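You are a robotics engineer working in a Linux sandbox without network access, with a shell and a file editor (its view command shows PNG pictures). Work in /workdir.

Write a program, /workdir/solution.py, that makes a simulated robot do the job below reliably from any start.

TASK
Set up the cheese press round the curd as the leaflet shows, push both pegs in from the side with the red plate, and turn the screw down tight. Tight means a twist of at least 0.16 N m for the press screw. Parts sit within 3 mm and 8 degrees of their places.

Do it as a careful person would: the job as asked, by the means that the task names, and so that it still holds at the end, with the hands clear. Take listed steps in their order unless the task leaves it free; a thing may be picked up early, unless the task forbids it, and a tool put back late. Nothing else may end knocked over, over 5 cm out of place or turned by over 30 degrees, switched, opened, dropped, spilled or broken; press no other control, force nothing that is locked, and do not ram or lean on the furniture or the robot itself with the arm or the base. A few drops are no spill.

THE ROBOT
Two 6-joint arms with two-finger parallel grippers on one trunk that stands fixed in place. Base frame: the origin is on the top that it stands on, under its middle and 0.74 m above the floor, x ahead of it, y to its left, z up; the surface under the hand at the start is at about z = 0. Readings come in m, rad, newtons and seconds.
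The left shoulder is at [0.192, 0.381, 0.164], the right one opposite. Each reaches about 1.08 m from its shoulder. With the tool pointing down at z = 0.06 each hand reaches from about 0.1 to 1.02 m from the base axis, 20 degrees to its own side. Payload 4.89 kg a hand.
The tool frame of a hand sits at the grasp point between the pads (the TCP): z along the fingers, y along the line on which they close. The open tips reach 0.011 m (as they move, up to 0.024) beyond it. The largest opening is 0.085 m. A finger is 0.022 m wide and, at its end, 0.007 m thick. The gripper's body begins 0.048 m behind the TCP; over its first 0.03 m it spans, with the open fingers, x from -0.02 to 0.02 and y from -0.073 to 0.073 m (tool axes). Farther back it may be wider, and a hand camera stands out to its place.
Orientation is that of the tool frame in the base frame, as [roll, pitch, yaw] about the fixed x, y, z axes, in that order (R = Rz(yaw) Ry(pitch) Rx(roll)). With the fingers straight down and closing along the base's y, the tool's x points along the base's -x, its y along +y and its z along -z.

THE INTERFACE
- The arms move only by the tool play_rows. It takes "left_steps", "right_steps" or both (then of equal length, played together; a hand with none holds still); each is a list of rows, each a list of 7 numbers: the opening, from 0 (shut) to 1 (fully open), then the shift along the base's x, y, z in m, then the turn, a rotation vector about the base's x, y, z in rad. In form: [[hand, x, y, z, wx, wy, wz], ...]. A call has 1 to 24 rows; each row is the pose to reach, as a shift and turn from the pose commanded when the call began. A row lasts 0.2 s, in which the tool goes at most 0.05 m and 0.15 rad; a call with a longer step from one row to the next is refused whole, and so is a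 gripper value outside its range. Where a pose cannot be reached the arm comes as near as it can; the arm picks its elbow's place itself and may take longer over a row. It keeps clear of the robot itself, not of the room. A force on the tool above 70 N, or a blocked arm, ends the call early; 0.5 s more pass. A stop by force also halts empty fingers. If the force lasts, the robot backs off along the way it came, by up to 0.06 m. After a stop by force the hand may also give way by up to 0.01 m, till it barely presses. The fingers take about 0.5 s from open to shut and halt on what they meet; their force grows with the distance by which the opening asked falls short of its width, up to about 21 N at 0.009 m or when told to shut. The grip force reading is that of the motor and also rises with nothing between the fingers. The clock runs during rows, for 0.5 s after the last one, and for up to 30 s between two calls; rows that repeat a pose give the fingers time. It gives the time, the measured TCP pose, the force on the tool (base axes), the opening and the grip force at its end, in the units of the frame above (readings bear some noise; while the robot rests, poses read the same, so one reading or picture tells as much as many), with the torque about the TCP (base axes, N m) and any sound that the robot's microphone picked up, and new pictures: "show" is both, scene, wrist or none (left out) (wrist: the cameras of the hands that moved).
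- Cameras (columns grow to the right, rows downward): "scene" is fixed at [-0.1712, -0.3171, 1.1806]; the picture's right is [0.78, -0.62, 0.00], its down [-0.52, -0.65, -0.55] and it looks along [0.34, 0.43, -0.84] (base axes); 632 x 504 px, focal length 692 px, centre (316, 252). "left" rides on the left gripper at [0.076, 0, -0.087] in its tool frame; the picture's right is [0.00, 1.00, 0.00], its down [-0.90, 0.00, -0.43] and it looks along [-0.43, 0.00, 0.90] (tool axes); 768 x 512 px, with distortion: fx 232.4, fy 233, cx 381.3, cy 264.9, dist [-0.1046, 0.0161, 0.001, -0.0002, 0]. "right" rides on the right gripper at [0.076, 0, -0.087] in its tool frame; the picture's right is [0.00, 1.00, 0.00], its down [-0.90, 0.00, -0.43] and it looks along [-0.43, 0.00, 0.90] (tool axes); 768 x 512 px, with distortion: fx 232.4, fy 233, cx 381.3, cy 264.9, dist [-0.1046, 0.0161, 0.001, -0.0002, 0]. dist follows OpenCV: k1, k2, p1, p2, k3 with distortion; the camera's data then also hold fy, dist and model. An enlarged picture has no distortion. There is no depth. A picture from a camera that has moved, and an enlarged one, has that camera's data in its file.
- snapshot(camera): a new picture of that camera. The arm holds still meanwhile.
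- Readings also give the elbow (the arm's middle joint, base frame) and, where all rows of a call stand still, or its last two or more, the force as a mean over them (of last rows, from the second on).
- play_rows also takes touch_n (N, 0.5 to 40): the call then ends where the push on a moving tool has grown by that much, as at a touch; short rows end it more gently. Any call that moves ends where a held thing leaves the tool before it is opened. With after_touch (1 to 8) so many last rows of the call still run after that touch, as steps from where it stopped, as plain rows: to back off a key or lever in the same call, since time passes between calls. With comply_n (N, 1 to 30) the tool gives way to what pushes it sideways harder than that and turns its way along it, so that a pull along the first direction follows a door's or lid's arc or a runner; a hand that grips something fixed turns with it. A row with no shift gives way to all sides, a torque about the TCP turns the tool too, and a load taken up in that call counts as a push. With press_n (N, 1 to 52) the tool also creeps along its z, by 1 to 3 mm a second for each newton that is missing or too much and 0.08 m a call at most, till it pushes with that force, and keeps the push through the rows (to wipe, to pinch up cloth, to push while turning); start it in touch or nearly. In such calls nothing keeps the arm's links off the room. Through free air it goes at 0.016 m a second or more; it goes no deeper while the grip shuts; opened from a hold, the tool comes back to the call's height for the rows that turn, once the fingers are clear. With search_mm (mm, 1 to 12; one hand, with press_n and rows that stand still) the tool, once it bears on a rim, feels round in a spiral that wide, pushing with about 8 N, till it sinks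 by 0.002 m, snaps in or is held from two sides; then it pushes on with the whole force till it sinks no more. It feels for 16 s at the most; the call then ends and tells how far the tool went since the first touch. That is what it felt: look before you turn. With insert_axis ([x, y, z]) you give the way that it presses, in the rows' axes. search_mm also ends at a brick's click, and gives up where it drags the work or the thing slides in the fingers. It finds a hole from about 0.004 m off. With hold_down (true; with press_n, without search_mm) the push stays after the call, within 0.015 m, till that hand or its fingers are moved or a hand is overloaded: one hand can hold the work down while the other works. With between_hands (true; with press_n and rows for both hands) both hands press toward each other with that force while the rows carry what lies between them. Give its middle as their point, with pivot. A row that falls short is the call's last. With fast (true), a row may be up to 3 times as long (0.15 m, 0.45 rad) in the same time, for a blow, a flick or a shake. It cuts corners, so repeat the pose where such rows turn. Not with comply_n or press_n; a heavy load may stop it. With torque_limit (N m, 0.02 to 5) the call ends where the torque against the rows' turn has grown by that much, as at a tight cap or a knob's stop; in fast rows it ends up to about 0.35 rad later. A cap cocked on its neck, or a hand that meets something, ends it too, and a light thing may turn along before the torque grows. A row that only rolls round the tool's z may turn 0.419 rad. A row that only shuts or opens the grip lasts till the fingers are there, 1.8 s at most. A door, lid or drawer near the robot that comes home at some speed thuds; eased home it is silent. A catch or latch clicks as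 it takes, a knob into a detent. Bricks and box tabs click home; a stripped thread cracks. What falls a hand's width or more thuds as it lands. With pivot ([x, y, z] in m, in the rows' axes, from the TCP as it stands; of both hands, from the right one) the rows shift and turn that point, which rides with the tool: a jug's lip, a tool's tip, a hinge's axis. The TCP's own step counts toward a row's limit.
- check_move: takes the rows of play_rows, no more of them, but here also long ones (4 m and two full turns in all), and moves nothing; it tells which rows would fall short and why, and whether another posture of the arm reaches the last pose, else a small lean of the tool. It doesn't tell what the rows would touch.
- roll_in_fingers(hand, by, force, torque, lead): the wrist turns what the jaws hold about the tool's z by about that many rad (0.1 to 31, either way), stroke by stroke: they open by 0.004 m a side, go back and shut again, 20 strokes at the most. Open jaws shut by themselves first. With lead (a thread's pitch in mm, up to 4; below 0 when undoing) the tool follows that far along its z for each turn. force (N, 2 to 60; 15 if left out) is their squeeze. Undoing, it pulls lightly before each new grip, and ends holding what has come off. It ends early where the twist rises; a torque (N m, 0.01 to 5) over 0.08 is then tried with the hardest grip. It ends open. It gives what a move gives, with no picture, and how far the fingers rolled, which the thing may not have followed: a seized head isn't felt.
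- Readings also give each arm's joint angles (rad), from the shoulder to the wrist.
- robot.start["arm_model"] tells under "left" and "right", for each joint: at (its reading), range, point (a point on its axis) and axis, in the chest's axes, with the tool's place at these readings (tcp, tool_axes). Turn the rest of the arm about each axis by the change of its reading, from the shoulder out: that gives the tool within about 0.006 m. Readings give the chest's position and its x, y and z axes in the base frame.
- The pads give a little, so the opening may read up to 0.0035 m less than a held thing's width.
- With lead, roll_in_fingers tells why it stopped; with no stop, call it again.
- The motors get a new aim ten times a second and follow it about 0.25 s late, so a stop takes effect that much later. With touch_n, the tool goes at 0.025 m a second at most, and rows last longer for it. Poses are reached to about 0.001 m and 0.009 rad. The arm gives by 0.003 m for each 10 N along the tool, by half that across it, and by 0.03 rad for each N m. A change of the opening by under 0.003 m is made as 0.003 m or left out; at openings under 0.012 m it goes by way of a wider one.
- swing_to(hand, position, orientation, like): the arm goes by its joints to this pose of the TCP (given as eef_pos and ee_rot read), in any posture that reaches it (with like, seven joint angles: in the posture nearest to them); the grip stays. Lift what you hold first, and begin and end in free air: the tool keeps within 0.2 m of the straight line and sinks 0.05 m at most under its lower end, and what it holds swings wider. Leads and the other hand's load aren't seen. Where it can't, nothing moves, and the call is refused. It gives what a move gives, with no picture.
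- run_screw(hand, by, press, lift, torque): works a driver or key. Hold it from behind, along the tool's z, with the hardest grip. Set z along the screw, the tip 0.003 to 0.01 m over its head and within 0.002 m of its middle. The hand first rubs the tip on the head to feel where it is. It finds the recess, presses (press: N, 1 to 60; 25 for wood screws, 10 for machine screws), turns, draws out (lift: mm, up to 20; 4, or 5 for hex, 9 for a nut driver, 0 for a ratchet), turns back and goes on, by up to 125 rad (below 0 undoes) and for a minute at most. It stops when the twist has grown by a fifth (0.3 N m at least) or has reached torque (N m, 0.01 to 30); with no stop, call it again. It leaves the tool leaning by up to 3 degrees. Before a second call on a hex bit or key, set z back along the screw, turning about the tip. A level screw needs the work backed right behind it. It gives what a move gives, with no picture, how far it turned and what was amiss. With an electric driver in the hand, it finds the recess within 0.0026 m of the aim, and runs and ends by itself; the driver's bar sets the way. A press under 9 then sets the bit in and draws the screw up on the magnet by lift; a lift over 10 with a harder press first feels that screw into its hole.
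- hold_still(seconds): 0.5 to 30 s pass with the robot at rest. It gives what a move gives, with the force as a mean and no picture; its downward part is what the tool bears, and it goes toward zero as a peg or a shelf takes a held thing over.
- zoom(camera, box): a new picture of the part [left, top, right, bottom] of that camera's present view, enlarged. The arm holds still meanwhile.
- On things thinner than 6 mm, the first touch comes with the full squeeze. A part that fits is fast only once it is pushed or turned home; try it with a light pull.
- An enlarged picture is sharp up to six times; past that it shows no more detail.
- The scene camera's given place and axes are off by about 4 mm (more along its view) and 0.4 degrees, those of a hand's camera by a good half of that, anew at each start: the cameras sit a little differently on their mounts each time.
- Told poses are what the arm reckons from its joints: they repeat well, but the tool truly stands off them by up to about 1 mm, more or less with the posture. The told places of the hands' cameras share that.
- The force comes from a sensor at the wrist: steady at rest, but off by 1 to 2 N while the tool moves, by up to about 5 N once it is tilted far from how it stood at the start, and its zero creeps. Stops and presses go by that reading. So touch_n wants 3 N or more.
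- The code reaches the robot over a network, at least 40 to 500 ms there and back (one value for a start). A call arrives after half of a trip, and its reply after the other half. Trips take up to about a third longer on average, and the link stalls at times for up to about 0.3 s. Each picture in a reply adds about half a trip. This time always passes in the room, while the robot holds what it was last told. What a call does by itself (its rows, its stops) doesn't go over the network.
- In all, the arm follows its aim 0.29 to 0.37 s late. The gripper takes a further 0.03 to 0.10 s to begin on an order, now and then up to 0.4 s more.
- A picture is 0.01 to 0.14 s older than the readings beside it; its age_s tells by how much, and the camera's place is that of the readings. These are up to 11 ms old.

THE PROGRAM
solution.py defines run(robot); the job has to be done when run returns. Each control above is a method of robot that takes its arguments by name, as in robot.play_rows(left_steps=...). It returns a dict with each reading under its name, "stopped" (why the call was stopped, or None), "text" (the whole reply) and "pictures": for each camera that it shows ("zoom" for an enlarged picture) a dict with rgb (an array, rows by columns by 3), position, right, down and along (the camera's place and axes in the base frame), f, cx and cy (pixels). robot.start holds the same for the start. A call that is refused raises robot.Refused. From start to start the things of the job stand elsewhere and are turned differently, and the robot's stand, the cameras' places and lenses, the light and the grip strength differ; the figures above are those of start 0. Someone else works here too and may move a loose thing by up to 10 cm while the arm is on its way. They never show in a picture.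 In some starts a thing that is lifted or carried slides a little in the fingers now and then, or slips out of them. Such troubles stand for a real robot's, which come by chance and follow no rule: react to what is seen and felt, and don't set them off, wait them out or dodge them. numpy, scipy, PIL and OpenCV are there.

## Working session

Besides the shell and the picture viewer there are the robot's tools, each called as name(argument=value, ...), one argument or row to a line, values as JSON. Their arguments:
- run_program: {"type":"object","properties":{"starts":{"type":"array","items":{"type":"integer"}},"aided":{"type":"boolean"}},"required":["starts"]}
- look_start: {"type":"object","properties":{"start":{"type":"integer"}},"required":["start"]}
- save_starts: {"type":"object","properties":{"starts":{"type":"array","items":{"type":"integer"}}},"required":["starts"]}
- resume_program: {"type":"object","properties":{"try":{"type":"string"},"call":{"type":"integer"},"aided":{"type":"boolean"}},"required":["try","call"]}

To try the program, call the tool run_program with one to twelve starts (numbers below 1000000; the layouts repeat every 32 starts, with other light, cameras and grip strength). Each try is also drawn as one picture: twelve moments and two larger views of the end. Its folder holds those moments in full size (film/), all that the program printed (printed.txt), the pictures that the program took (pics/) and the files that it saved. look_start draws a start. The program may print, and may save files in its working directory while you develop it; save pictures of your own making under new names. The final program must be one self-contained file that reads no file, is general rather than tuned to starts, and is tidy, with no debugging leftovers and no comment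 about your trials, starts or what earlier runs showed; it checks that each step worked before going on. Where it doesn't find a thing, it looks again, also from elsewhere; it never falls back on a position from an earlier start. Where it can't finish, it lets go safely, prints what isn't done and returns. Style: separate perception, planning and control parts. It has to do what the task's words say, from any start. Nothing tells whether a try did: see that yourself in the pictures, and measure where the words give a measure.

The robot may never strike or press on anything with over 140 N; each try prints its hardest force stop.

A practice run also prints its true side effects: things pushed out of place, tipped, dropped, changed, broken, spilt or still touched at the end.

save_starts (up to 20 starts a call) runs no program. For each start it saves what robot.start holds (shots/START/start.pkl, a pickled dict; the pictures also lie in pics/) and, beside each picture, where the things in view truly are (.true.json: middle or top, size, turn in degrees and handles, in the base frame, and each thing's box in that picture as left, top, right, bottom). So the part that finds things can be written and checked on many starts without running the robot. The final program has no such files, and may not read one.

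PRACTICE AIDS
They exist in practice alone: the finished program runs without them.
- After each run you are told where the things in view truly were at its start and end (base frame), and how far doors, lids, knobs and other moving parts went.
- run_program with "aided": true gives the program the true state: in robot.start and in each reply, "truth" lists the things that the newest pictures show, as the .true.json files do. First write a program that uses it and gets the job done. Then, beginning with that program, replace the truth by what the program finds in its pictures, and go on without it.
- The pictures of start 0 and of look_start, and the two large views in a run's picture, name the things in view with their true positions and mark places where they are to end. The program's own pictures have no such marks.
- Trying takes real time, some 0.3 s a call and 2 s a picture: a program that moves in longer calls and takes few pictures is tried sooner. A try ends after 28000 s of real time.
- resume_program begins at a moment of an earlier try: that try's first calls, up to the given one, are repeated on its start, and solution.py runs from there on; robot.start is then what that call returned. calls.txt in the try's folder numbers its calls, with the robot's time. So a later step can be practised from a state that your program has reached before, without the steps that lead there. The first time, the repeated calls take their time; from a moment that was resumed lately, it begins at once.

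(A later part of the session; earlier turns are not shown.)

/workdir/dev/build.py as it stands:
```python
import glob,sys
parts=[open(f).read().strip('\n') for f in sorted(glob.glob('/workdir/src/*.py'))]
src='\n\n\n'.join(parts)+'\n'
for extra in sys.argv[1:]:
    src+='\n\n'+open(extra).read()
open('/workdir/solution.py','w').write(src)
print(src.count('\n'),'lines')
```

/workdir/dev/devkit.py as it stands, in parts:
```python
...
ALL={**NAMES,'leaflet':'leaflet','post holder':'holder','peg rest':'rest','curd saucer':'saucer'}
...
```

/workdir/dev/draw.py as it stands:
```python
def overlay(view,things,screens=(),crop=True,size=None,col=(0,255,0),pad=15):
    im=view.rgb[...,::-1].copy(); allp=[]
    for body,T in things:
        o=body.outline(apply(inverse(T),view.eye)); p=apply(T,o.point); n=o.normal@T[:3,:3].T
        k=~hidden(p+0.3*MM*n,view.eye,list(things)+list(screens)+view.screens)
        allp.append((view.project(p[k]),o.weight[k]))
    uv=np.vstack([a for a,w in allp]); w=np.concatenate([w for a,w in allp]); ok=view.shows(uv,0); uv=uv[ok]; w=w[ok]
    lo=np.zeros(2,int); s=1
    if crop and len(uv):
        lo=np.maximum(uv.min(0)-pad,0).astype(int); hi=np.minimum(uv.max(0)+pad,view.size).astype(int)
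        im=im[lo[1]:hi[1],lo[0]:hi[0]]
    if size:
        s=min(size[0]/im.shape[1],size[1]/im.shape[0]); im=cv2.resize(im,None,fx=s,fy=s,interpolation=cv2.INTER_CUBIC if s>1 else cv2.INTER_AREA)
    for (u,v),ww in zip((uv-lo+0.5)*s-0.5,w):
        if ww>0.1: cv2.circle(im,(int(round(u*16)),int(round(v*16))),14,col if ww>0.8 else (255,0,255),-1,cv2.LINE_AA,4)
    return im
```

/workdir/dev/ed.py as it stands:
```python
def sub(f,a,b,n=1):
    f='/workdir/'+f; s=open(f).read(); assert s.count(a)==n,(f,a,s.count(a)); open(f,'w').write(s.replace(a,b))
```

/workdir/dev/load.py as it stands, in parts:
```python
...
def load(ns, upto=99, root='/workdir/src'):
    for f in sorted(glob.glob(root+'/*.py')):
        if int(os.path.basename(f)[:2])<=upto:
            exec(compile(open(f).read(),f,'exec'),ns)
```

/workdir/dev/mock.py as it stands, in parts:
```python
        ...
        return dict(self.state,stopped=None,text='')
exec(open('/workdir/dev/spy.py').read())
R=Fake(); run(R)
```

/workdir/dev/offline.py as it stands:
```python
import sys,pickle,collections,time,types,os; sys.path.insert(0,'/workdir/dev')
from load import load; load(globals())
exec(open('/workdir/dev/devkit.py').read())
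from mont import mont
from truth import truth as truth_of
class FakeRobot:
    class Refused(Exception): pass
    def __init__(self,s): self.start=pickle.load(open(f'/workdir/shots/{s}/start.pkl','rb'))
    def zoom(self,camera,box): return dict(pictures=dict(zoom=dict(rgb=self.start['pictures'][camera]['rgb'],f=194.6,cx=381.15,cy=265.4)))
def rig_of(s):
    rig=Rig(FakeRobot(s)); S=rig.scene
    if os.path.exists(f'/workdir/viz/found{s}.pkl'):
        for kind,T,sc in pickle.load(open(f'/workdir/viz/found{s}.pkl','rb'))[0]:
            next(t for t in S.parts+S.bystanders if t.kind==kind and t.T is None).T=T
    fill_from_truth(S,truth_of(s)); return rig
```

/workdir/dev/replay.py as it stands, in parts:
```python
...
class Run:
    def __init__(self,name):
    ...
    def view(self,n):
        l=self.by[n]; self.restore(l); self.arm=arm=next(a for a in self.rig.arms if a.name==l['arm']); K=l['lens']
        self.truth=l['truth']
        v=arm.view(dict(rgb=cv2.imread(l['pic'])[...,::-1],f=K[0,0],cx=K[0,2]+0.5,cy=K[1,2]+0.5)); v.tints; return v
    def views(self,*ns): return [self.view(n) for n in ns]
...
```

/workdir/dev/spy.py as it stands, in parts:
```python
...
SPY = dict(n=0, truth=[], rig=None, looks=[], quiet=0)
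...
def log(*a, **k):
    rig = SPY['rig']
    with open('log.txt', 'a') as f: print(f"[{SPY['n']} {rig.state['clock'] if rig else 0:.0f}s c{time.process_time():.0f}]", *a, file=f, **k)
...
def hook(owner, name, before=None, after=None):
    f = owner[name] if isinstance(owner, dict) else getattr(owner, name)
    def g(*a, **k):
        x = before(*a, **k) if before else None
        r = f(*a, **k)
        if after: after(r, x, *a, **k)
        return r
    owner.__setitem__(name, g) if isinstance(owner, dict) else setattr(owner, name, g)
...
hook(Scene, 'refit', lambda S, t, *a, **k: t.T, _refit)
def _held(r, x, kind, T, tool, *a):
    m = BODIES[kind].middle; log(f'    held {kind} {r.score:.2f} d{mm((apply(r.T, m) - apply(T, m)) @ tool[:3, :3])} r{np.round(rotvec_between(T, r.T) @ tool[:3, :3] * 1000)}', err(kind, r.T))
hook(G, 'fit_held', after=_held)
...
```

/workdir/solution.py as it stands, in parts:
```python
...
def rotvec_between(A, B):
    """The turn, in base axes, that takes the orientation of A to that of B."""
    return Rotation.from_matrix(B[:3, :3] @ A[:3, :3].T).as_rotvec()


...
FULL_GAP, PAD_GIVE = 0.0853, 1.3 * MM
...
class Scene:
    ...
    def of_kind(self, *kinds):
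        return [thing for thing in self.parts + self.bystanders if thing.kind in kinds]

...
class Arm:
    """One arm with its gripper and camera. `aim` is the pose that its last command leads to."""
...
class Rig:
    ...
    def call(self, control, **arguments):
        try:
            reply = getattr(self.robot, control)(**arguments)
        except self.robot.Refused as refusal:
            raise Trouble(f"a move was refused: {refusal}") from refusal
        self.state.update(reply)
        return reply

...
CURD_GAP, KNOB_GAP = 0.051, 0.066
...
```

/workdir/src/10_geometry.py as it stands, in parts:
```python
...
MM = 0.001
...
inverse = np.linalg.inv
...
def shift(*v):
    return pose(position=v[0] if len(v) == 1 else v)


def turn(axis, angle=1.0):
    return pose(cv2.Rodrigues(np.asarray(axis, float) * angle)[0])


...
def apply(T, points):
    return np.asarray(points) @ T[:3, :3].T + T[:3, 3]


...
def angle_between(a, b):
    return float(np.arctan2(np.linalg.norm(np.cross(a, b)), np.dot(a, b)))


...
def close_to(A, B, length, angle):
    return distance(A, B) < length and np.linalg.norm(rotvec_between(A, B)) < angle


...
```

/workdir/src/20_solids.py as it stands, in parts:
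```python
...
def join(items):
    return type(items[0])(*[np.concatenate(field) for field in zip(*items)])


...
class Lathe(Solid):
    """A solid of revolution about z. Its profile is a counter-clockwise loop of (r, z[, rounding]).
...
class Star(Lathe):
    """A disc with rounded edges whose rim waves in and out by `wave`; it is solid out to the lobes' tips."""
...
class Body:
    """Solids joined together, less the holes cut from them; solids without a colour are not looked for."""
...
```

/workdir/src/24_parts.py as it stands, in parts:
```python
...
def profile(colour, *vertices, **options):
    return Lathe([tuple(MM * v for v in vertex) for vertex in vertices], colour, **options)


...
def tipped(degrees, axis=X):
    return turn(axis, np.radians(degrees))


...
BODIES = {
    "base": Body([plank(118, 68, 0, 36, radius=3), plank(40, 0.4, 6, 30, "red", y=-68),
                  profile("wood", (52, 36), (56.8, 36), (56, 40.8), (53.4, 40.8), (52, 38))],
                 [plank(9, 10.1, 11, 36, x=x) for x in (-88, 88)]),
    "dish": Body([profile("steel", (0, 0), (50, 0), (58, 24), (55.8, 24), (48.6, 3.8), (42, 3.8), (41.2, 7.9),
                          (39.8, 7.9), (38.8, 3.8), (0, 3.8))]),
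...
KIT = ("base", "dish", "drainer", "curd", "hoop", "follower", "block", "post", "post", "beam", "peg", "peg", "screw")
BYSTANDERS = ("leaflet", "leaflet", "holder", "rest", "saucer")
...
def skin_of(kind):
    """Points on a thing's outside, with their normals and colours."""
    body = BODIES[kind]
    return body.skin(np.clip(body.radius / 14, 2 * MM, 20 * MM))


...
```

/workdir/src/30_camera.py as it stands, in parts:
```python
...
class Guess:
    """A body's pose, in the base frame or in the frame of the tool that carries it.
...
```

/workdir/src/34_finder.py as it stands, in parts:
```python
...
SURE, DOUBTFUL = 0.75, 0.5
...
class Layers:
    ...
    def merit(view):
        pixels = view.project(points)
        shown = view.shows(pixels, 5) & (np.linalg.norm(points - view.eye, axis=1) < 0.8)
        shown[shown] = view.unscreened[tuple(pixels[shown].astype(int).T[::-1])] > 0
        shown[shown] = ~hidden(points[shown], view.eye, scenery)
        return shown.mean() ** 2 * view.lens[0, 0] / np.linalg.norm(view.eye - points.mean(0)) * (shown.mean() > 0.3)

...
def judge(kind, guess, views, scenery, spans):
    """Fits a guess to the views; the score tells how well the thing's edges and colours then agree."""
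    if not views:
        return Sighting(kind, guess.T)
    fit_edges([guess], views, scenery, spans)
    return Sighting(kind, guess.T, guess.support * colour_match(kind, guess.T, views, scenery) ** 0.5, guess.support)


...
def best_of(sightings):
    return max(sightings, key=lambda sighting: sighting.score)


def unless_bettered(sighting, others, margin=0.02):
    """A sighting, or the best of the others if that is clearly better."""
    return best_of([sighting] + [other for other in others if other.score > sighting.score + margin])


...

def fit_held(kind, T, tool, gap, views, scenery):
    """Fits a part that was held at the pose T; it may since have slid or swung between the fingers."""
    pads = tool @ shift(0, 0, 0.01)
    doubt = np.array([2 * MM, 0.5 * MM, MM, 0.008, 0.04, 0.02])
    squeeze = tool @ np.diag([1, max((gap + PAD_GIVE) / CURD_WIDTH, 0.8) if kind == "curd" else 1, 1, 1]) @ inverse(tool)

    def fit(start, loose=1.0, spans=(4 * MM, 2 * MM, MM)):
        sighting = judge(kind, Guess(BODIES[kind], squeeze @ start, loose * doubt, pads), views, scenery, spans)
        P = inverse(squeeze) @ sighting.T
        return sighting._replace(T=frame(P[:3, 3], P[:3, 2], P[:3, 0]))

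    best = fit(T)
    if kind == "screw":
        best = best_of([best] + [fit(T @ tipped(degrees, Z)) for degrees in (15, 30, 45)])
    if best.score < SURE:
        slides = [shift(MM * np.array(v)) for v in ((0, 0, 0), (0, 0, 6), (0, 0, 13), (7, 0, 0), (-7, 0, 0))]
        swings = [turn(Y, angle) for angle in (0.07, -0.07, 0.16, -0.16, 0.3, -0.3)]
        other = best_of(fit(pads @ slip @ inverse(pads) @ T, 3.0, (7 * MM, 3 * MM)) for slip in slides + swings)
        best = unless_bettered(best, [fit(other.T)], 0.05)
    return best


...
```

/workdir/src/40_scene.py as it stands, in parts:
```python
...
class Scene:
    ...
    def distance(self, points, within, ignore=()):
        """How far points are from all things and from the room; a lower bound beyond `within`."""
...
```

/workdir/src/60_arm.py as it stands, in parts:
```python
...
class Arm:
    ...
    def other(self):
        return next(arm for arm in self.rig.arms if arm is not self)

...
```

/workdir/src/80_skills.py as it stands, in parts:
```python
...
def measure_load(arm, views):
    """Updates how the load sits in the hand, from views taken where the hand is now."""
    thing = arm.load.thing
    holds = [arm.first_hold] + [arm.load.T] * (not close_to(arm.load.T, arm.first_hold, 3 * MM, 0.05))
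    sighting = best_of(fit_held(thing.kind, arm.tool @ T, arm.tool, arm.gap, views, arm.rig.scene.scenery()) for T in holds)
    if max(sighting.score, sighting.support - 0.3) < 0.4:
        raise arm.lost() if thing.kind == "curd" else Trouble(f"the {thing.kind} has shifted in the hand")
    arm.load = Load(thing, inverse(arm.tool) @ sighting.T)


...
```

View /tmp/o.png

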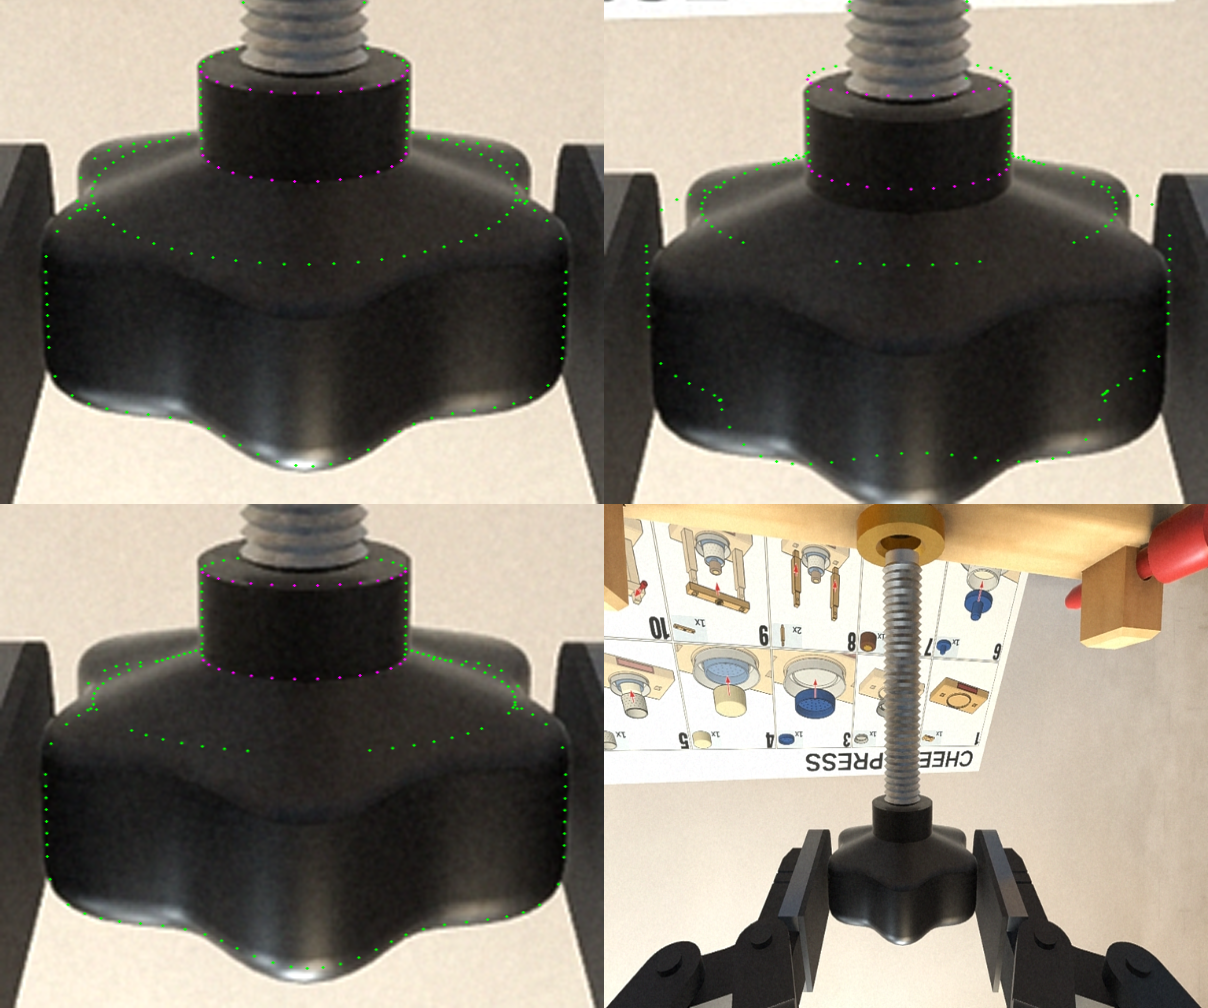

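```bash
cd /workdir && cat > dev/screw_views.py <<'EOF'
# collects groups of views of the held screw: list of (name, n, views, tool, first_hold, scenery, truth centre)
exec(open('/workdir/dev/replay.py').read())
exec(open('/workdir/dev/draw.py').read())
import copy
def screw_groups(names, per_run=2):
    out=[]
    for name in names:
        R=Run(name); kinds=KIT+BYSTANDERS
        held=[l for l in R.looks if any(a['load'] and kinds[a['load'][0]]=='screw' for a in l['arms'])]
        groups=[]
        for l in held:
            if groups and l['n']==groups[-1][-1]+1: groups[-1].append(l['n'])
            else: groups.append([l['n']])
        first=None; count=0
        for g in groups:
            if len(g)==1: R.view(g[0]); first=R.arm.load.T; count=0; continue
            if len(g)!=3 or count>=per_run: continue
            count+=1
            vs=R.views(*g)
            for v in vs: v.camera=copy.copy(v.camera)
            t=[t for t in R.truth if t['name']=='press screw']
            if t: out.append((name,g[0],vs,R.arm.tool,first,R.rig.scene.scenery(),np.array(t[0]['centre'])))
    return out
EOF
cat > /tmp/a.py <<'EOF'
exec(open('/workdir/dev/screw_views.py').read())
names=[os.path.basename(d) for d in sorted(glob.glob('/workdir/runs/03[68]_start*'))]
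G=screw_groups(names,1)
def star(apex,rim,rounding):
    s=Star(25.55*MM,71.9*MM,88.1*MM,4*MM,6,2.15*MM,'black')
    Lathe.__init__(s,[(0,apex*MM),(25.55*MM,rim*MM,rounding*MM),(25.55*MM,88.1*MM,4*MM),(0,88.1*MM)],'black')
    return s
def make(apex,rim,rounding,shaft=5.6):
    return Body([profile("steel", (0, 0), (4.85, 0), (4.85, 2.4), (shaft, 3.3), (shaft, 60.5), (0, 60.5), roughness=1.8),
                   profile("black", (0, 60.5), (9.7, 60.5), (9.7, 70.5), (0, 70.5)), star(apex,rim,rounding)], spacing=2*MM)
old=BODIES['screw']
doubt=np.array([2*MM,.5*MM,MM,.008,.04,.02])
for label,body in (('old',old),('new 65.3/73.5/4',make(65.3,73.5,4)),('new 65.5/72.5/4',make(65.5,72.5,4)),('new 65.3/74/2.5',make(65.3,74,2.5))):
    BODIES['screw']=body; skin_of.cache_clear(); print(label); rows=[]
    for name,n,vs,tool,first,scenery,centre in G:
        pads=tool@shift(0,0,.01); res=[]
        for roll,sw in ((0,0),(30,0),(0,.07),(0,-.07),(30,.07),(30,-.07)):
            T=pads@turn(Y,sw)@inverse(pads)@tool@first@tipped(roll,Z)
            s=judge('screw',Guess(body,T,doubt,pads),vs,scenery,(4*MM,2*MM,MM))
            res.append((s.score,s.support,np.linalg.norm(apply(s.T,old.middle)-centre)*1000))
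        res=np.array(res); b=res[:,0].argmax(); bs=res[:,1].argmax(); bad=res[:,2]>res[:,2].min()+1.2
        rows.append((res[b,0],res[b,2],res[bs,2],res[~bad,0].max()-(res[bad,0].max() if bad.any() else .7),res[~bad,1].max()-(res[bad,1].max() if bad.any() else .7)))
    rows=np.array(rows); np.set_printoptions(linewidth=200,precision=2,suppress=True)
    for k,l in enumerate(('score','err by score','err by support','margin score','margin support')): print(f'  {l:15}',rows[:,k],'mean',rows[:,k].mean().round(3))
print([(g[0][4:],g[1]) for g in G])
EOF
time python /tmp/a.py
```

```text
old
  score           [0.93 0.79 0.88 0.81 0.95 0.88 0.84 0.93 0.88 0.88 0.81 0.93 0.87 0.88 0.86 0.8  0.94 0.91 0.82] mean 0.873
  err by score    [0.92 2.3  0.75 1.02 1.81 0.74 4.11 2.13 1.28 0.66 0.88 0.86 0.67 1.81 3.   2.03 1.41 1.19 1.59] mean 1.536
  err by support  [0.92 2.3  0.75 1.02 1.81 0.74 4.11 2.13 1.28 0.72 0.88 0.86 0.67 1.81 3.   2.03 1.41 1.19 1.59] mean 1.539
  margin score    [ 0.05  0.    0.03  0.02  0.25  0.11 -0.02  0.04  0.18  0.03  0.11  0.23  0.17  0.18 -0.05  0.01  0.24  0.21  0.12] mean 0.1
  margin support  [ 0.05  0.03  0.04  0.02  0.27  0.09 -0.    0.03  0.21  0.04  0.13  0.25  0.2   0.21 -0.03  0.04  0.25  0.25  0.15] mean 0.118
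new 65.3/73.5/4
  score           [0.92 0.86 0.86 0.82 0.93 0.86 0.87 0.91 0.89 0.86 0.79 0.91 0.86 0.84 0.89 0.87 0.92 0.91 0.81] mean 0.873
  err by score    [1.14 8.48 4.27 0.82 1.95 0.87 4.37 2.23 1.64 0.74 0.85 0.85 0.7  1.94 3.34 4.35 1.48 1.19 1.47] mean 2.248
  err by support  [1.1  5.45 0.57 0.82 1.95 0.87 4.37 2.23 1.61 0.74 0.85 0.85 0.7  1.94 3.34 4.35 1.48 1.19 1.46] mean 1.889
  margin score    [ 0.01 -0.02 -0.    0.02  0.23  0.12 -0.02  0.08  0.19  0.02  0.09  0.21  0.16  0.14 -0.03 -0.02  0.22  0.21  0.11] mean 0.089
  margin support  [ 0.01 -0.01  0.    0.03  0.25  0.12 -0.01  0.06  0.22  0.02  0.11  0.23  0.18  0.19 -0.02 -0.01  0.23  0.23  0.14] mean 0.104
new 65.5/72.5/4
  score           [0.92 0.84 0.86 0.82 0.94 0.87 0.88 0.92 0.89 0.85 0.79 0.93 0.87 0.88 0.9  0.87 0.92 0.92 0.82] mean 0.879
  err by score    [1.1  5.3  0.61 0.82 1.83 0.76 5.54 2.12 1.63 0.73 0.82 0.81 0.67 1.73 4.44 4.26 1.43 1.24 1.5 ] mean 1.965
  err by support  [1.1  5.3  0.61 0.82 1.85 0.76 1.11 2.1  1.61 0.73 0.82 0.82 0.67 1.73 4.44 1.9  1.4  1.24 1.49] mean 1.606
  margin score    [ 0.01 -0.01  0.01  0.02  0.24  0.17 -0.    0.09  0.19  0.01  0.02  0.23  0.17  0.18 -0.02 -0.01  0.22  0.22  0.12] mean 0.098
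  margin support  [ 0.01 -0.    0.01  0.03  0.26  0.2   0.    0.07  0.22  0.02  0.01  0.24  0.19  0.22 -0.01  0.01  0.24  0.25  0.15] mean 0.111
new 65.3/74/2.5
  score           [0.92 0.86 0.86 0.82 0.92 0.85 0.88 0.9  0.89 0.86 0.79 0.91 0.85 0.83 0.89 0.88 0.91 0.9  0.82] mean 0.871
  err by score    [1.16 8.46 0.57 0.83 1.38 0.83 4.3  2.27 1.62 0.75 0.83 0.83 0.68 2.01 3.08 4.27 1.43 1.21 1.46] mean 1.999
  err by support  [1.16 5.34 4.3  0.83 1.38 0.83 4.3  2.27 1.62 0.75 0.85 0.83 0.68 2.05 3.08 4.27 1.43 1.21 1.45] mean 2.033
  margin score    [ 0.01 -0.03  0.    0.02  0.22  0.07 -0.03  0.07  0.19  0.01  0.09  0.06  0.04  0.13 -0.03 -0.02  0.01  0.07  0.12] mean 0.051
  margin support  [ 0.01 -0.02 -0.    0.03  0.24  0.05 -0.03  0.04  0.22  0.01  0.11  0.06  0.04  0.18 -0.02 -0.01  0.    0.07  0.14] mean 0.059
[('start12', 415), ('start13', 375), ('start13', 452), ('start18', 440), ('start18', 531), ('start19', 384), ('start6', 477), ('start6', 519), ('start8', 412), ('start32', 426), ('start33', 376), ('start35', 362), ('start39', 370), ('start40', 461), ('start40', 489), ('start40', 595), ('start43', 392), ('start46', 380), ('start48', 433)]
real	1m6.670s
user	1m6.444s
sys	0m0.443s
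```

```bash
cd /workdir && python - <<'EOF'
exec(open('/workdir/dev/ed.py').read())
sub('src/34_finder.py', '''def fit_held(kind, T, tool, gap, views, scenery):
    """Fits a part that was held at the pose T; it may since have slid or swung between the fingers."""
''', '''def fit_held(kind, poses, tool, gap, views, scenery):
    """Fits a held part from the poses it has had, first that in which it was taken; it may have slid or swung since."""
''')
sub('src/34_finder.py', '''    best = fit(T)
    if kind == "screw":
        best = best_of([best] + [fit(T @ tipped(degrees, Z)) for degrees in (15, 30, 45)])
    if best.score < SURE:
''', '''    def merit(sighting):
        """A screw that has swung by a turn or two of its thread looks much the same, so it is believed to only on clear evidence."""
        return sighting.score - 15 * min(distance(sighting.T, poses[0]), 6 * MM) * (kind == "screw")

    rolls = (0, 15, 30, 45) if kind == "screw" else (0,)
    best = max((fit(T @ tipped(degrees, Z)) for T in poses for degrees in rolls), key=merit)
    if best.score < SURE:
''')
sub('src/34_finder.py', '''        other = best_of(fit(pads @ slip @ inverse(pads) @ T, 3.0, (7 * MM, 3 * MM)) for slip in slides + swings)
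        best = unless_bettered(best, [fit(other.T)], 0.05)
''', '''        others = [best_of(fit(pads @ slip @ inverse(pads) @ T, 3.0, (7 * MM, 3 * MM)) for slip in slides + swings) for T in poses]
        best = unless_bettered(best, [fit(other.T) for other in others], 0.05)
''')
sub('src/80_skills.py', '''    holds = [arm.first_hold] + [arm.load.T] * (not close_to(arm.load.T, arm.first_hold, 3 * MM, 0.05))
    sighting = best_of(fit_held(thing.kind, arm.tool @ T, arm.tool, arm.gap, views, arm.rig.scene.scenery()) for T in holds)
''', '''    holds = [arm.first_hold] + [arm.load.T] * (not close_to(arm.load.T, arm.first_hold, 3 * MM, 0.05))
    sighting = fit_held(thing.kind, [arm.tool @ T for T in holds], arm.tool, arm.gap, views, arm.rig.scene.scenery())
''')
sub('dev/spy.py', '''def _held(r, x, kind, T, tool, *a):
    m = BODIES''', '''def _held(r, x, kind, T, tool, *a):
    T = T[0]; m = BODIES''')
EOF
cat > /tmp/a.py <<'EOF'
exec(open('/workdir/dev/screw_views.py').read())
names=[os.path.basename(d) for d in sorted(glob.glob('/workdir/runs/03[68]_start*'))]
G=screw_groups(names,2)
body=BODIES['screw']
for name,n,vs,tool,first,scenery,centre in G:
    pads=tool@shift(0,0,.01); T=tool@first
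    out=[]
    for extra in ([],[pads@turn(Y,.07)@inverse(pads)@T],[pads@turn(Y,-.07)@inverse(pads)@T]):
        s=fit_held('screw',[T]+extra,tool,.05,vs,scenery)
        out.append(f'{s.score:.2f} e{np.linalg.norm(apply(s.T,body.middle)-centre)*1000:.1f} tip{distance(s.T,T)*1000:.1f}')
    print(name,n,f'tilt {np.degrees(angle_between(T[:3,2],-tool[:3,2])):.0f} first e{np.linalg.norm(apply(T,body.middle)-centre)*1000:.1f} |',' | '.join(out))
EOF
time python /tmp/a.py
```

```text
036_start12 415 tilt 60 first e2.0 | 0.93 e1.0 tip1.4 | 0.93 e0.9 tip1.4 | 0.93 e1.0 tip1.4
036_start13 375 tilt 75 first e1.6 | 0.79 e2.3 tip1.1 | 0.79 e2.3 tip1.1 | 0.79 e2.3 tip1.1
036_start13 452 tilt 60 first e1.1 | 0.88 e0.7 tip0.9 | 0.88 e0.8 tip0.9 | 0.88 e0.7 tip0.9
036_start13 456 tilt 60 first e1.8 | 0.86 e1.0 tip0.5 | 0.87 e0.9 tip0.5 | 0.86 e1.0 tip0.5
036_start18 440 tilt 60 first e0.3 | 0.80 e3.6 tip5.4 | 0.81 e1.0 tip1.4 | 0.80 e3.6 tip5.4
036_start18 444 tilt 60 first e0.9 | 0.80 e2.9 tip5.0 | 0.79 e0.4 tip1.8 | 0.80 e2.9 tip5.0
036_start18 531 tilt 45 first e2.2 | 0.95 e1.8 tip0.8 | 0.95 e1.8 tip0.8 | 0.95 e1.8 tip0.8
036_start18 535 tilt 45 first e2.3 | 0.90 e2.1 tip0.7 | 0.90 e2.1 tip0.7 | 0.90 e2.1 tip0.7
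036_start19 384 tilt 45 first e1.6 | 0.88 e0.8 tip1.8 | 0.88 e0.7 tip1.8 | 0.88 e0.8 tip1.8
036_start6 477 tilt 75 first e1.4 | 0.83 e1.0 tip2.3 | 0.83 e1.0 tip2.3 | 0.83 e1.0 tip2.3
036_start6 519 tilt 45 first e3.8 | 0.93 e2.1 tip2.9 | 0.93 e2.1 tip2.9 | 0.93 e2.1 tip2.9
036_start6 523 tilt 45 first e3.4 | 0.91 e1.9 tip2.7 | 0.91 e1.9 tip2.7 | 0.92 e1.9 tip2.7
036_start8 412 tilt 60 first e3.8 | 0.90 e1.2 tip3.3 | 0.91 e1.0 tip3.2 | 0.90 e1.2 tip3.3
036_start8 416 tilt 60 first e4.4 | 0.86 e2.5 tip3.3 | 0.86 e2.4 tip3.3 | 0.86 e2.5 tip3.3
038_start32 426 tilt 60 first e1.3 | 0.88 e0.7 tip2.0 | 0.88 e0.7 tip1.9 | 0.88 e0.7 tip2.0
038_start32 430 tilt 60 first e1.5 | 0.85 e1.2 tip1.6 | 0.85 e1.2 tip1.6 | 0.85 e1.2 tip1.6
038_start33 376 tilt 90 first e1.7 | 0.81 e0.9 tip0.7 | 0.81 e0.9 tip0.7 | 0.81 e0.9 tip0.7
038_start33 380 tilt 90 first e1.6 | 0.80 e0.7 tip0.6 | 0.80 e0.7 tip0.7 | 0.80 e0.7 tip0.6
038_start35 362 tilt 45 first e1.3 | 0.93 e0.9 tip1.7 | 0.93 e0.9 tip1.7 | 0.93 e0.9 tip1.7
038_start35 366 tilt 45 first e1.8 | 0.91 e1.2 tip1.7 | 0.91 e1.2 tip1.7 | 0.91 e1.2 tip1.7
038_start39 370 tilt 45 first e1.3 | 0.87 e0.7 tip0.9 | 0.87 e0.7 tip0.9 | 0.87 e0.7 tip0.9
038_start39 374 tilt 45 first e0.3 | 0.80 e2.4 tip3.4 | 0.80 e2.4 tip3.4 | 0.86 e0.8 tip0.9
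038_start40 461 tilt 90 first e1.7 | 0.87 e1.8 tip1.4 | 0.87 e1.8 tip1.4 | 0.88 e1.8 tip1.4
038_start40 465 tilt 90 first e1.0 | 0.88 e1.1 tip1.5 | 0.88 e1.1 tip1.5 | 0.88 e1.1 tip1.5
038_start40 489 tilt 75 first e0.7 | 0.81 e0.4 tip1.3 | 0.81 e0.4 tip1.3 | 0.81 e0.4 tip1.3
038_start40 493 tilt 75 first e0.1 | 0.80 e0.6 tip1.6 | 0.80 e0.6 tip1.6 | 0.80 e0.6 tip1.6
038_start40 595 tilt 75 first e1.0 | 0.79 e1.9 tip2.2 | 0.80 e1.7 tip1.6 | 0.80 e2.0 tip2.6
038_start40 599 tilt 75 first e1.6 | 0.78 e1.0 tip1.1 | 0.78 e0.9 tip0.8 | 0.78 e1.0 tip1.1
038_start43 392 tilt 45 first e2.1 | 0.94 e1.4 tip0.7 | 0.94 e1.4 tip0.7 | 0.94 e1.4 tip0.7
038_start43 396 tilt 45 first e2.2 | 0.94 e1.8 tip0.6 | 0.94 e1.7 tip0.6 | 0.94 e1.8 tip0.6
038_start46 380 tilt 45 first e2.0 | 0.91 e1.2 tip1.8 | 0.91 e1.2 tip1.8 | 0.91 e1.2 tip1.8
038_start46 384 tilt 45 first e1.4 | 0.89 e0.6 tip1.8 | 0.89 e0.6 tip1.8 | 0.89 e0.6 tip1.8
038_start48 433 tilt 90 first e2.0 | 0.82 e1.6 tip0.8 | 0.82 e1.6 tip0.8 | 0.82 e1.6 tip0.8
038_start48 437 tilt 90 first e1.6 | 0.81 e1.3 tip0.8 | 0.81 e1.3 tip0.8 | 0.81 e1.3 tip0.8
real	1m41.606s
user	1m41.182s
sys	0m0.680s
```

```bash
cd /workdir && awk -F'[][ ]' '$2>=420 && $2<=462' runs/038_start32/log.txt | cut -c1-150; echo; awk -F'[][ ]' '$2>=138 && $2<=170' runs/038_start33/log.txt | cut -c1-150; echo;  awk -F'[][ ]' '$2>=168 && $2<=215' runs/038_start48/log.txt | cut -c1-150
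```

```text
[420 802s c192]     go touch 5 -> False off[ 0.3 -0.5 -0.2] F[-0.9  0.7 -1. ] gap 59.2
[421 804s c192]     grip gap 52.0 f22.5
[424 807s c192]     held screw 0.88 d[ 0.5 -0.1 -0.5] r[-3. -0.  8.] e[-0.1 -0.4 -0. ]
[427 812s c193]     look covers 0.94 f194
[428 812s c193]     held screw 0.88 d[-0.3 -0.3  0.8] r[ -2. -26.   3.] e[-0.  -0.5 -0.5]
[428 812s c194]     refit beam 0.89 v3 d[-0.4 -0.5 -0.5] r2 e[-0.  -0.7 -0.5]
[428 812s c194]     refit beam 0.89 v3 d[ 0.1  0.2 -0.2] r1 e[ 0.1 -0.5 -0.6]
[431 815s c194]     look covers 0.94 f194
[432 815s c194]     held screw 0.85 d[-0.1 -0.3  0.7] r[ -1. -21.   3.] e[-0.2 -0.5 -1.1]
[432 815s c195]     refit beam 0.84 v3 d[-0.1  0.3  0. ] r1 e[-0.1 -0.2 -0.6]
[432 815s c195]     refit beam 0.84 v3 d[ 0.  0. -0.] r0 e[-0.1 -0.2 -0.6]
[435 824s c195]     go touch 4 -> True off[0.2 0.3 8. ] F[-0.9 -0.8  2.2] gap 51.6
[435 824s c195]   pushed screw [1.1 0.6 5.5]
[439 829s c195]     refit screw 0.82 v1 d[-1.8 -2.6 -0.7] r63 e[-1.4 -1.5 -0.6]
[439 829s c195]   seat screw False [0.4 2.7 6.4]
[439 829s c195] TROUBLE the screw does not seem to sit right
[440 831s c195] -- look_again [0.36  0.307 0.182]
[454 870s c201]     refit screw 0.65 v4 d[ 0.9  1.6 -0.4] r7 e[-0.5  0.1 -0.9]
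[454 870s c202]   seat screw True [-0.1  0.1  0.1]
[454 870s c202] -- push_home 
[455 877s c202]     grip gap 0.0 f18.2
[458 887s c202]     go touch 4 -> False off[-0.5  0.4  0. ] F[-0.1  0.1  0.3] gap 0.0
[462 894s c202]     refit post 0.80 v1 d[-0.4 -0.5 -0. ] r3 e[-0.3  0.2  0.9]
[462 894s c202]     refit beam 0.86 v1 d[0.1 0.  0. ] r1 e[-0.3  0.1 -0.5]
[462 894s c203]     refit peg 0.93 v1 d[ 0.1 -0.1 -0.1] r28 e[-0.3 -0.   0. ]
[462 894s c203]   peg gap 0.0
[462 894s c203] -- push_home 

[140 313s c127]     held curd 0.71 d[-0.3 -0.2  1.1] r[ 4. -5.  8.] e[ 0.1 -0.2 -1.5]
[140 313s c127]     refit base 0.87 v2 d[ 0.3  0.  -0.2] r0 e[ 0.5 -0.8 -0.9]
[140 313s c127]     refit drainer 0.73 v2 d[ 0.  0. -0.] r0 e[ 0.3 -0.2 -0.8]
[142 319s c127]   pushed curd [0.8 0.3 2.8]
[146 324s c128]     refit curd 0.86 v1 d[-0.4 -0.1 -0.5] r2 e[-0.2 -0.1 -0.5]
[146 324s c128]   seat curd True [0.3 0.5 0.8]
[146 324s c129] == hoop hoop left cost 0.92 g0.00 w67/85 tilt 0 side 0 at [0.383 0.191 0.026] park -1.0
[149 328s c129]     refit hoop 0.01 v1 d[0. 0. 0.] r0 e[-85.  -19.7   0.2]
[150 328s c130] |     found | hoop 0.52 [0.45 0.21]
[150 328s c130]     relocate True
[150 328s c130] TROUBLE the hoop has to be taken another way
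[150 328s c132] == hoop hoop right cost 2.80 g1.13 w67/85 tilt 24 side 0 at [0.45  0.21  0.047] park -1.0
[155 345s c133]     refit hoop 0.14 v1 d[0. 0. 0.] r0 e[-18.3  -1.   21.4]
[156 345s c134] |     found | hoop 0.89 [0.47 0.21]
[156 345s c134]     relocate True
[156 345s c134] TROUBLE the hoop has to be taken another way
[156 345s c140] == hoop hoop right cost 2.20 g0.00 w67/85 tilt 0 side 0 at [0.468 0.211 0.026] park -1.0
[159 356s c140]     refit hoop 0.84 v1 d[ 0.1  0.4 -0.1] r2 e[0.4 0.8 0.3]
[161 357s c140]     refit hoop 0.77 v1 d[-0.1 -0.3 -0.2] r1 e[0.4 0.5 0. ]
[163 361s c140]     go touch 5 -> False off[0.2 0.5 0.6] F[-0.7 -0.1  0.1] gap 85.1
[164 363s c140]     grip gap 65.9 f24.6
[167 366s c141]     held hoop 0.80 d[-0.1  0.1  0. ] r[-1.  2.  0.] e[-0.9  0.   0.1]
[170 370s c142]     held hoop 0.43 d[ 0.2  0.  -0.4] r[-1.  2.  0.] e[-0.7 -0.1  1. ]
[170 370s c143]     refit base 0.89 v2 d[0.  0.4 0.5] r3 e[ 0.5 -0.4 -0.4]
[170 370s c143]     refit drainer 0.58 v2 d[-0.2  0.4 -0.2] r2 e[ 0.1  0.6 -0.4]

[170 469s c171]     refit curd 0.88 v1 d[-0.4  0.7 -1.2] r1 e[-0.3  0.4  0.1]
[172 471s c171]     refit curd 0.80 v1 d[-0.2 -0.1 -0.2] r0 e[-0.4  0.4 -0.1]
[174 475s c171]     go touch 5 -> False off[ 0.4 -0.1  0. ] F[0.4 0.6 0.7] gap 73.5
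[175 477s c171]     grip gap 51.3 f1.7
[177 479s c171]   STOP play_rows stopped in row 4 (left hand): the held thing left the tool; the commanded pose is now the measured one
[178 482s c171]     grip gap 51.3 f0.8
[178 482s c171] TROUBLE the left hand's grip was unsteady
[179 482s c172]     held curd 0.73 d[ 0.1 -0.1  5.9] r[ 1.  7. -1.] e[-0.   0.1 -0.4]
[183 493s c173]     held curd 0.76 d[ 0.2 -0.   5.8] r[ 1. 15. -4.] e[-0.   0.3  0.5]
[183 493s c173]     held curd 0.77 d[0.  0.  0.2] r[ 0.  2. -4.] e[0.  0.2 0.2]
[183 493s c173]     refit base 0.93 v2 d[-0.4 -0.1 -0.2] r2 e[-1.1 -0.6 -0.1]
[183 493s c173]     refit drainer 0.77 v2 d[ 0.5  0.2 -0.3] r0 e[ 0.  -0.4 -0.2]
[186 496s c174]     held curd 0.76 d[ 0.3 -0.   6.1] r[ -1. -21. -25.] e[-0.   0.1 -0.2]
[186 496s c175]     held curd 0.76 d[ 0.1  0.  -0. ] r[ -1. -16.  -4.] e[ 0.1 -0.  -0.2]
[186 496s c175]     refit base 0.92 v2 d[ 0.  -0.2  0.3] r0 e[-1.1 -0.8  0.2]
[186 496s c175]     refit drainer 0.73 v2 d[ 0.1  0.1 -0.2] r0 e[ 0.2 -0.5 -0.2]
[188 501s c175]   pushed curd [0.8 0.3 2.5]
[192 507s c175]     refit curd 0.89 v1 d[-0.1 -0.5 -0.4] r3 e[-0.8  0.2  0.3]
[192 507s c175]   seat curd True [0.5 0.3 1.1]
[192 507s c176] == hoop hoop left cost 0.87 g0.00 w67/85 tilt 0 side 0 at [0.449 0.201 0.027] park -1.0
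[195 513s c177]     refit hoop 0.88 v1 d[-0.3  0.3 -0.8] r2 e[-0.8 -0.1  0.5]
[197 515s c177]     refit hoop 0.87 v1 d[ 0.2  0.  -0.2] r0 e[-0.6 -0.1  0.2]
[199 519s c177]     go touch 5 -> False off[0.1 0.1 0. ] F[ 1.1 -0.1  0.8] gap 85.2
[200 521s c177]     grip gap 66.9 f38.6
[203 525s c177]     held hoop 0.78 d[-0.1  0.2 -0. ] r[ 1. -1.  0.] e[-0.8  0.1  0.7]
[206 528s c178]     held hoop 0.54 d[ 0.1  0.1 -0.4] r[ 1. -2.  0.] e[-0.9  0.   1.1]
[206 528s c179]     refit base 0.91 v2 d[0.  0.  0.2] r0 e[-1.1 -0.8  0.4]
[206 528s c179]     refit drainer 0.62 v2 d[-0.  -0.  -0.1] r0 e[ 0.1 -0.5 -0. ]
[209 532s c180]     held hoop 0.35 d[ 0.2  0.1 -0.4] r[-0.  1. -0.] e[-0.9  0.2  0.5]
[209 532s c181]     refit base 0.91 v2 d[ 0.   0.3 -0.3] r1 e[-1.1 -0.5  0.1]
[209 532s c181]     refit drainer 0.63 v2 d[ 0.  -0.1 -0.1] r0 e[ 0.2 -0.3 -0.4]
[211 541s c181]     go touch 4 -> True off[-0.1  0.3  8. ] F[ 0.4 -0.2  0.8] gap 66.9
[211 541s c181]   pushed hoop [1.  0.4 3. ]
[215 546s c181]     refit hoop 0.62 v1 d[-0.2  0.1  0.6] r6 e[-1.1  1.3  1.2]
[215 546s c181]   seat hoop True [1.7 0.6 8.2]
[215 546s c200] == follower post right cost 4.08 g1.65 w28/46 tilt 29 side None at [ 0.286 -0.212  0.019] park -1.0
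```

```bash
cd /workdir && python - <<'EOF'
exec(open('/workdir/dev/ed.py').read())
sub('src/34_finder.py', '''    rolls = (0, 15, 30, 45) if kind == "screw" else (0,)
    best = max((fit(T @ tipped(degrees, Z)) for T in poses for degrees in rolls), key=merit)
''', '''    found = [fit(T) for T in poses]
    if kind == "screw":
        found += [fit(T @ tipped(degrees, Z), spans=spans) for T in poses for degrees in (0, 15, 30, 45)
                  for spans in ((1.5 * MM, MM), (3 * MM, 1.5 * MM, MM))]
    best = max(found, key=merit)
''')
EOF
sed -i 's/for extra in (.*):$/for extra in ([],):/' /tmp/a.py; python /tmp/a.py | cut -c5- | paste - - ; grep -a -A3 "slipped\|unsteady" runs/03[0-8]_start*/log.txt | grep -a "TROUBLE\|look_again" | sed 's/runs\///; s/log.txt//; s/TROUBLE the//' | cut -c1-100
```

```text
start12 415 tilt 60 first e2.0 | 0.93 e1.0 tip1.4	start13 375 tilt 75 first e1.6 | 0.79 e2.3 tip1.1
start13 452 tilt 60 first e1.1 | 0.88 e0.7 tip0.9	start13 456 tilt 60 first e1.8 | 0.87 e1.0 tip0.5
start18 440 tilt 60 first e0.3 | 0.81 e1.0 tip1.3	start18 444 tilt 60 first e0.9 | 0.79 e0.4 tip1.7
start18 531 tilt 45 first e2.2 | 0.95 e1.8 tip0.8	start18 535 tilt 45 first e2.3 | 0.90 e2.1 tip0.7
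start19 384 tilt 45 first e1.6 | 0.88 e0.8 tip1.8	start6 477 tilt 75 first e1.4 | 0.83 e1.0 tip2.3
start6 519 tilt 45 first e3.8 | 0.93 e2.1 tip2.9	start6 523 tilt 45 first e3.4 | 0.91 e1.9 tip2.7
start8 412 tilt 60 first e3.8 | 0.91 e1.1 tip3.3	start8 416 tilt 60 first e4.4 | 0.86 e2.3 tip3.3
start32 426 tilt 60 first e1.3 | 0.88 e0.7 tip2.0	start32 430 tilt 60 first e1.5 | 0.85 e1.2 tip1.6
start33 376 tilt 90 first e1.7 | 0.81 e0.9 tip0.7	start33 380 tilt 90 first e1.6 | 0.80 e0.8 tip0.6
start35 362 tilt 45 first e1.3 | 0.93 e0.9 tip1.7	start35 366 tilt 45 first e1.8 | 0.91 e1.2 tip1.7
start39 370 tilt 45 first e1.3 | 0.87 e0.7 tip0.9	start39 374 tilt 45 first e0.3 | 0.86 e0.8 tip0.9
start40 461 tilt 90 first e1.7 | 0.87 e1.8 tip1.4	start40 465 tilt 90 first e1.0 | 0.88 e1.1 tip1.5
start40 489 tilt 75 first e0.7 | 0.81 e0.4 tip1.3	start40 493 tilt 75 first e0.1 | 0.80 e0.6 tip1.6
start40 595 tilt 75 first e1.0 | 0.79 e1.9 tip2.1	start40 599 tilt 75 first e1.6 | 0.78 e0.9 tip1.1
start43 392 tilt 45 first e2.1 | 0.94 e1.4 tip0.7	start43 396 tilt 45 first e2.2 | 0.94 e1.8 tip0.6
start46 380 tilt 45 first e2.0 | 0.91 e1.2 tip1.8	start46 384 tilt 45 first e1.4 | 0.90 e0.7 tip1.8
start48 433 tilt 90 first e2.0 | 0.82 e1.6 tip0.8	start48 437 tilt 90 first e1.6 | 0.81 e1.3 tip0.8
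032_start5/:[257 480s c118]  post slipped out of the right hand
032_start5/-[257 480s c118] -- look_again [ 0.27  -0.287  0.266]
032_start8/:[368 711s c186]  peg slipped out of the right hand
032_start8/-[368 711s c186] -- look_again [ 0.407 -0.266  0.12 ]
032_start8/:[417 807s c198]  peg slipped out of the right hand
032_start8/-[417 807s c198] -- look_again [ 0.318 -0.282  0.223]
032_start8/:[441 864s c207]  peg slipped out of the right hand
032_start8/-[441 864s c207] -- look_again [ 0.342 -0.382  0.05 ]
032_start8/:[535 1063s c231]  screw slipped out of the right hand
032_start8/-[536 1065s c231] -- look_again [ 0.345 -0.071  0.224]
034_start5/:[84 241s c125]  dish slipped out of the left hand
034_start5/-[84 241s c125] -- look_again [0.2   0.11  0.027]
034_start5/:[934 2232s c753]  screw slipped out of the right hand
034_start5/-[934 2232s c753] -- look_again [ 0.239 -0.179  0.077]
035_start15/:[179 454s c117]  right hand's grip was unsteady
035_start17/:[132 291s c77]  left hand's grip was unsteady
035_start18/:[381 761s c207]  peg slipped out of the left hand
035_start18/-[382 764s c207] -- look_again [ 0.15  -0.334  0.067]
035_start2/:[311 558s c104]  peg slipped out of the right hand
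035_start2/-[311 558s c104] -- look_again [ 0.253 -0.198  0.067]
035_start6/:[313 756s c257]  beam slipped out of the left hand
035_start6/-[313 756s c257] -- look_again [0.143 0.009 0.154]
035_start6/:[648 1284s c318]  peg slipped out of the right hand
035_start6/-[649 1285s c318] -- look_again [ 0.348 -0.206  0.021]
036_start13/:[423 881s c237]  screw slipped out of the right hand
036_start13/-[423 881s c237] -- look_again [0.216 0.132 0.136]
036_start5/:[397 953s c381]  peg slipped out of the left hand
036_start5/-[397 953s c381] -- look_again [ 0.295 -0.111  0.149]
036_start6/:[282 571s c144]  beam slipped out of the left hand
036_start6/-[282 571s c144] -- look_again [0.142 0.009 0.075]
036_start6/:[333 687s c163]  peg slipped out of the right hand
036_start6/-[333 687s c163] -- look_again [ 0.314 -0.117  0.24 ]
036_start6/:[393 835s c202]  peg slipped out of the right hand
036_start6/-[393 835s c202] -- look_again [ 0.367 -0.009  0.358]
038_start32/:[92 214s c99]  dish slipped out of the left hand
038_start32/-[92 214s c99] -- look_again [0.289 0.48  0.073]
038_start32/:[308 588s c168]  beam slipped out of the left hand
038_start32/-[308 588s c168] -- look_again [0.249 0.319 0.074]
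038_start40/:[327 682s c226]  peg slipped out of the right hand
038_start40/-[327 682s c226] -- look_again [ 0.215 -0.218  0.066]
038_start40/:[385 808s c242]  peg slipped out of the right hand
038_start40/-[385 808s c242] -- look_again [0.277 0.016 0.184]
038_start40/:[408 867s c250]  peg slipped out of the left hand
038_start40/-[408 867s c250] -- look_again [ 0.25  -0.004  0.132]
038_start48/:[84 230s c88]  dish slipped out of the left hand
038_start48/-[84 230s c88] -- look_again [0.268 0.23  0.072]
038_start48/:[105 300s c109]  dish slipped out of the left hand
038_start48/-[105 300s c109] -- look_again [0.258 0.214 0.026]
038_start48/:[178 482s c171]  left hand's grip was unsteady
```

```bash
cd /workdir && cat > dev/drop.py <<'EOF'
# ---- development only: lets parts go in mid-carry, to practise the recovery (build after dev/spy.py)
import random
DROP = dict(left=None, done=Counter(), chance=globals().get('CHANCE', 0.55), kinds=globals().get('DROP_KINDS', KIT))
def _arm_drop(r, x, arm, o):
    if o in (0, CURD_GAP) and not arm.load and not SPY.get('wind'):
        DROP['left'] = random.randint(8, 55) if random.random() < DROP['chance'] else None
hook(Arm, 'grip', after=_arm_drop)
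_play = Arm.play
def _dropping(arm, poses, **options):
    kind = arm.load and arm.load.thing.kind
    if not kind or options or DROP['left'] is None or DROP['done'][kind] >= KIT.count(kind) or kind not in DROP['kinds'] or poses[0] is poses[-1]:
        return _play(arm, poses, **options)
    if DROP['left'] >= len(poses):
        DROP['left'] -= len(poses)
        return _play(arm, poses, **options)
    k, DROP['left'] = DROP['left'], None
    DROP['done'][kind] += 1
    poses = list(poses[:k + 3]); poses += [poses[-1]] * (k + 3 - len(poses)); poses = poses[:24]
    rows = [[min(max((arm.opening if i < min(k, 22) else arm.gap + 0.009) / FULL_GAP, 0.0), 1.0), *(T[:3, 3] - arm.aim[:3, 3]), *rotvec_between(arm.aim, T)] for i, T in enumerate(poses)]
    arm.rig.call('play_rows', **{f'{arm.name}_steps': np.array(rows).tolist()})
    arm.aim = arm.tool
    log('  STOP (made) drop of', kind, 'at', np.round(apply(arm.tool @ arm.load.T, arm.load.thing.body.middle), 3))
    return 'the held thing left the tool'
Arm.play = _dropping
def _truth_after(r, x, rig, spot):
    for t in SPY['truth']:
        kind = ALL.get(t['name'])
        if kind in KIT:
            near = min([np.linalg.norm(p.middle - t['centre']) for p in rig.scene.of_kind(kind) if p.T is not None] + [9])
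            if near > 0.005: log('  STOP (off)', kind, t['centre'], 'tilt', t.get('tilt'), f'{near*1000:.0f} mm')
hook(G, 'look_again', after=_truth_after)
EOF
python dev/build.py dev/spy.py dev/drop.py && python -c "import ast;ast.parse(open('/workdir/solution.py').read())"
```

```text
3072 lines
```

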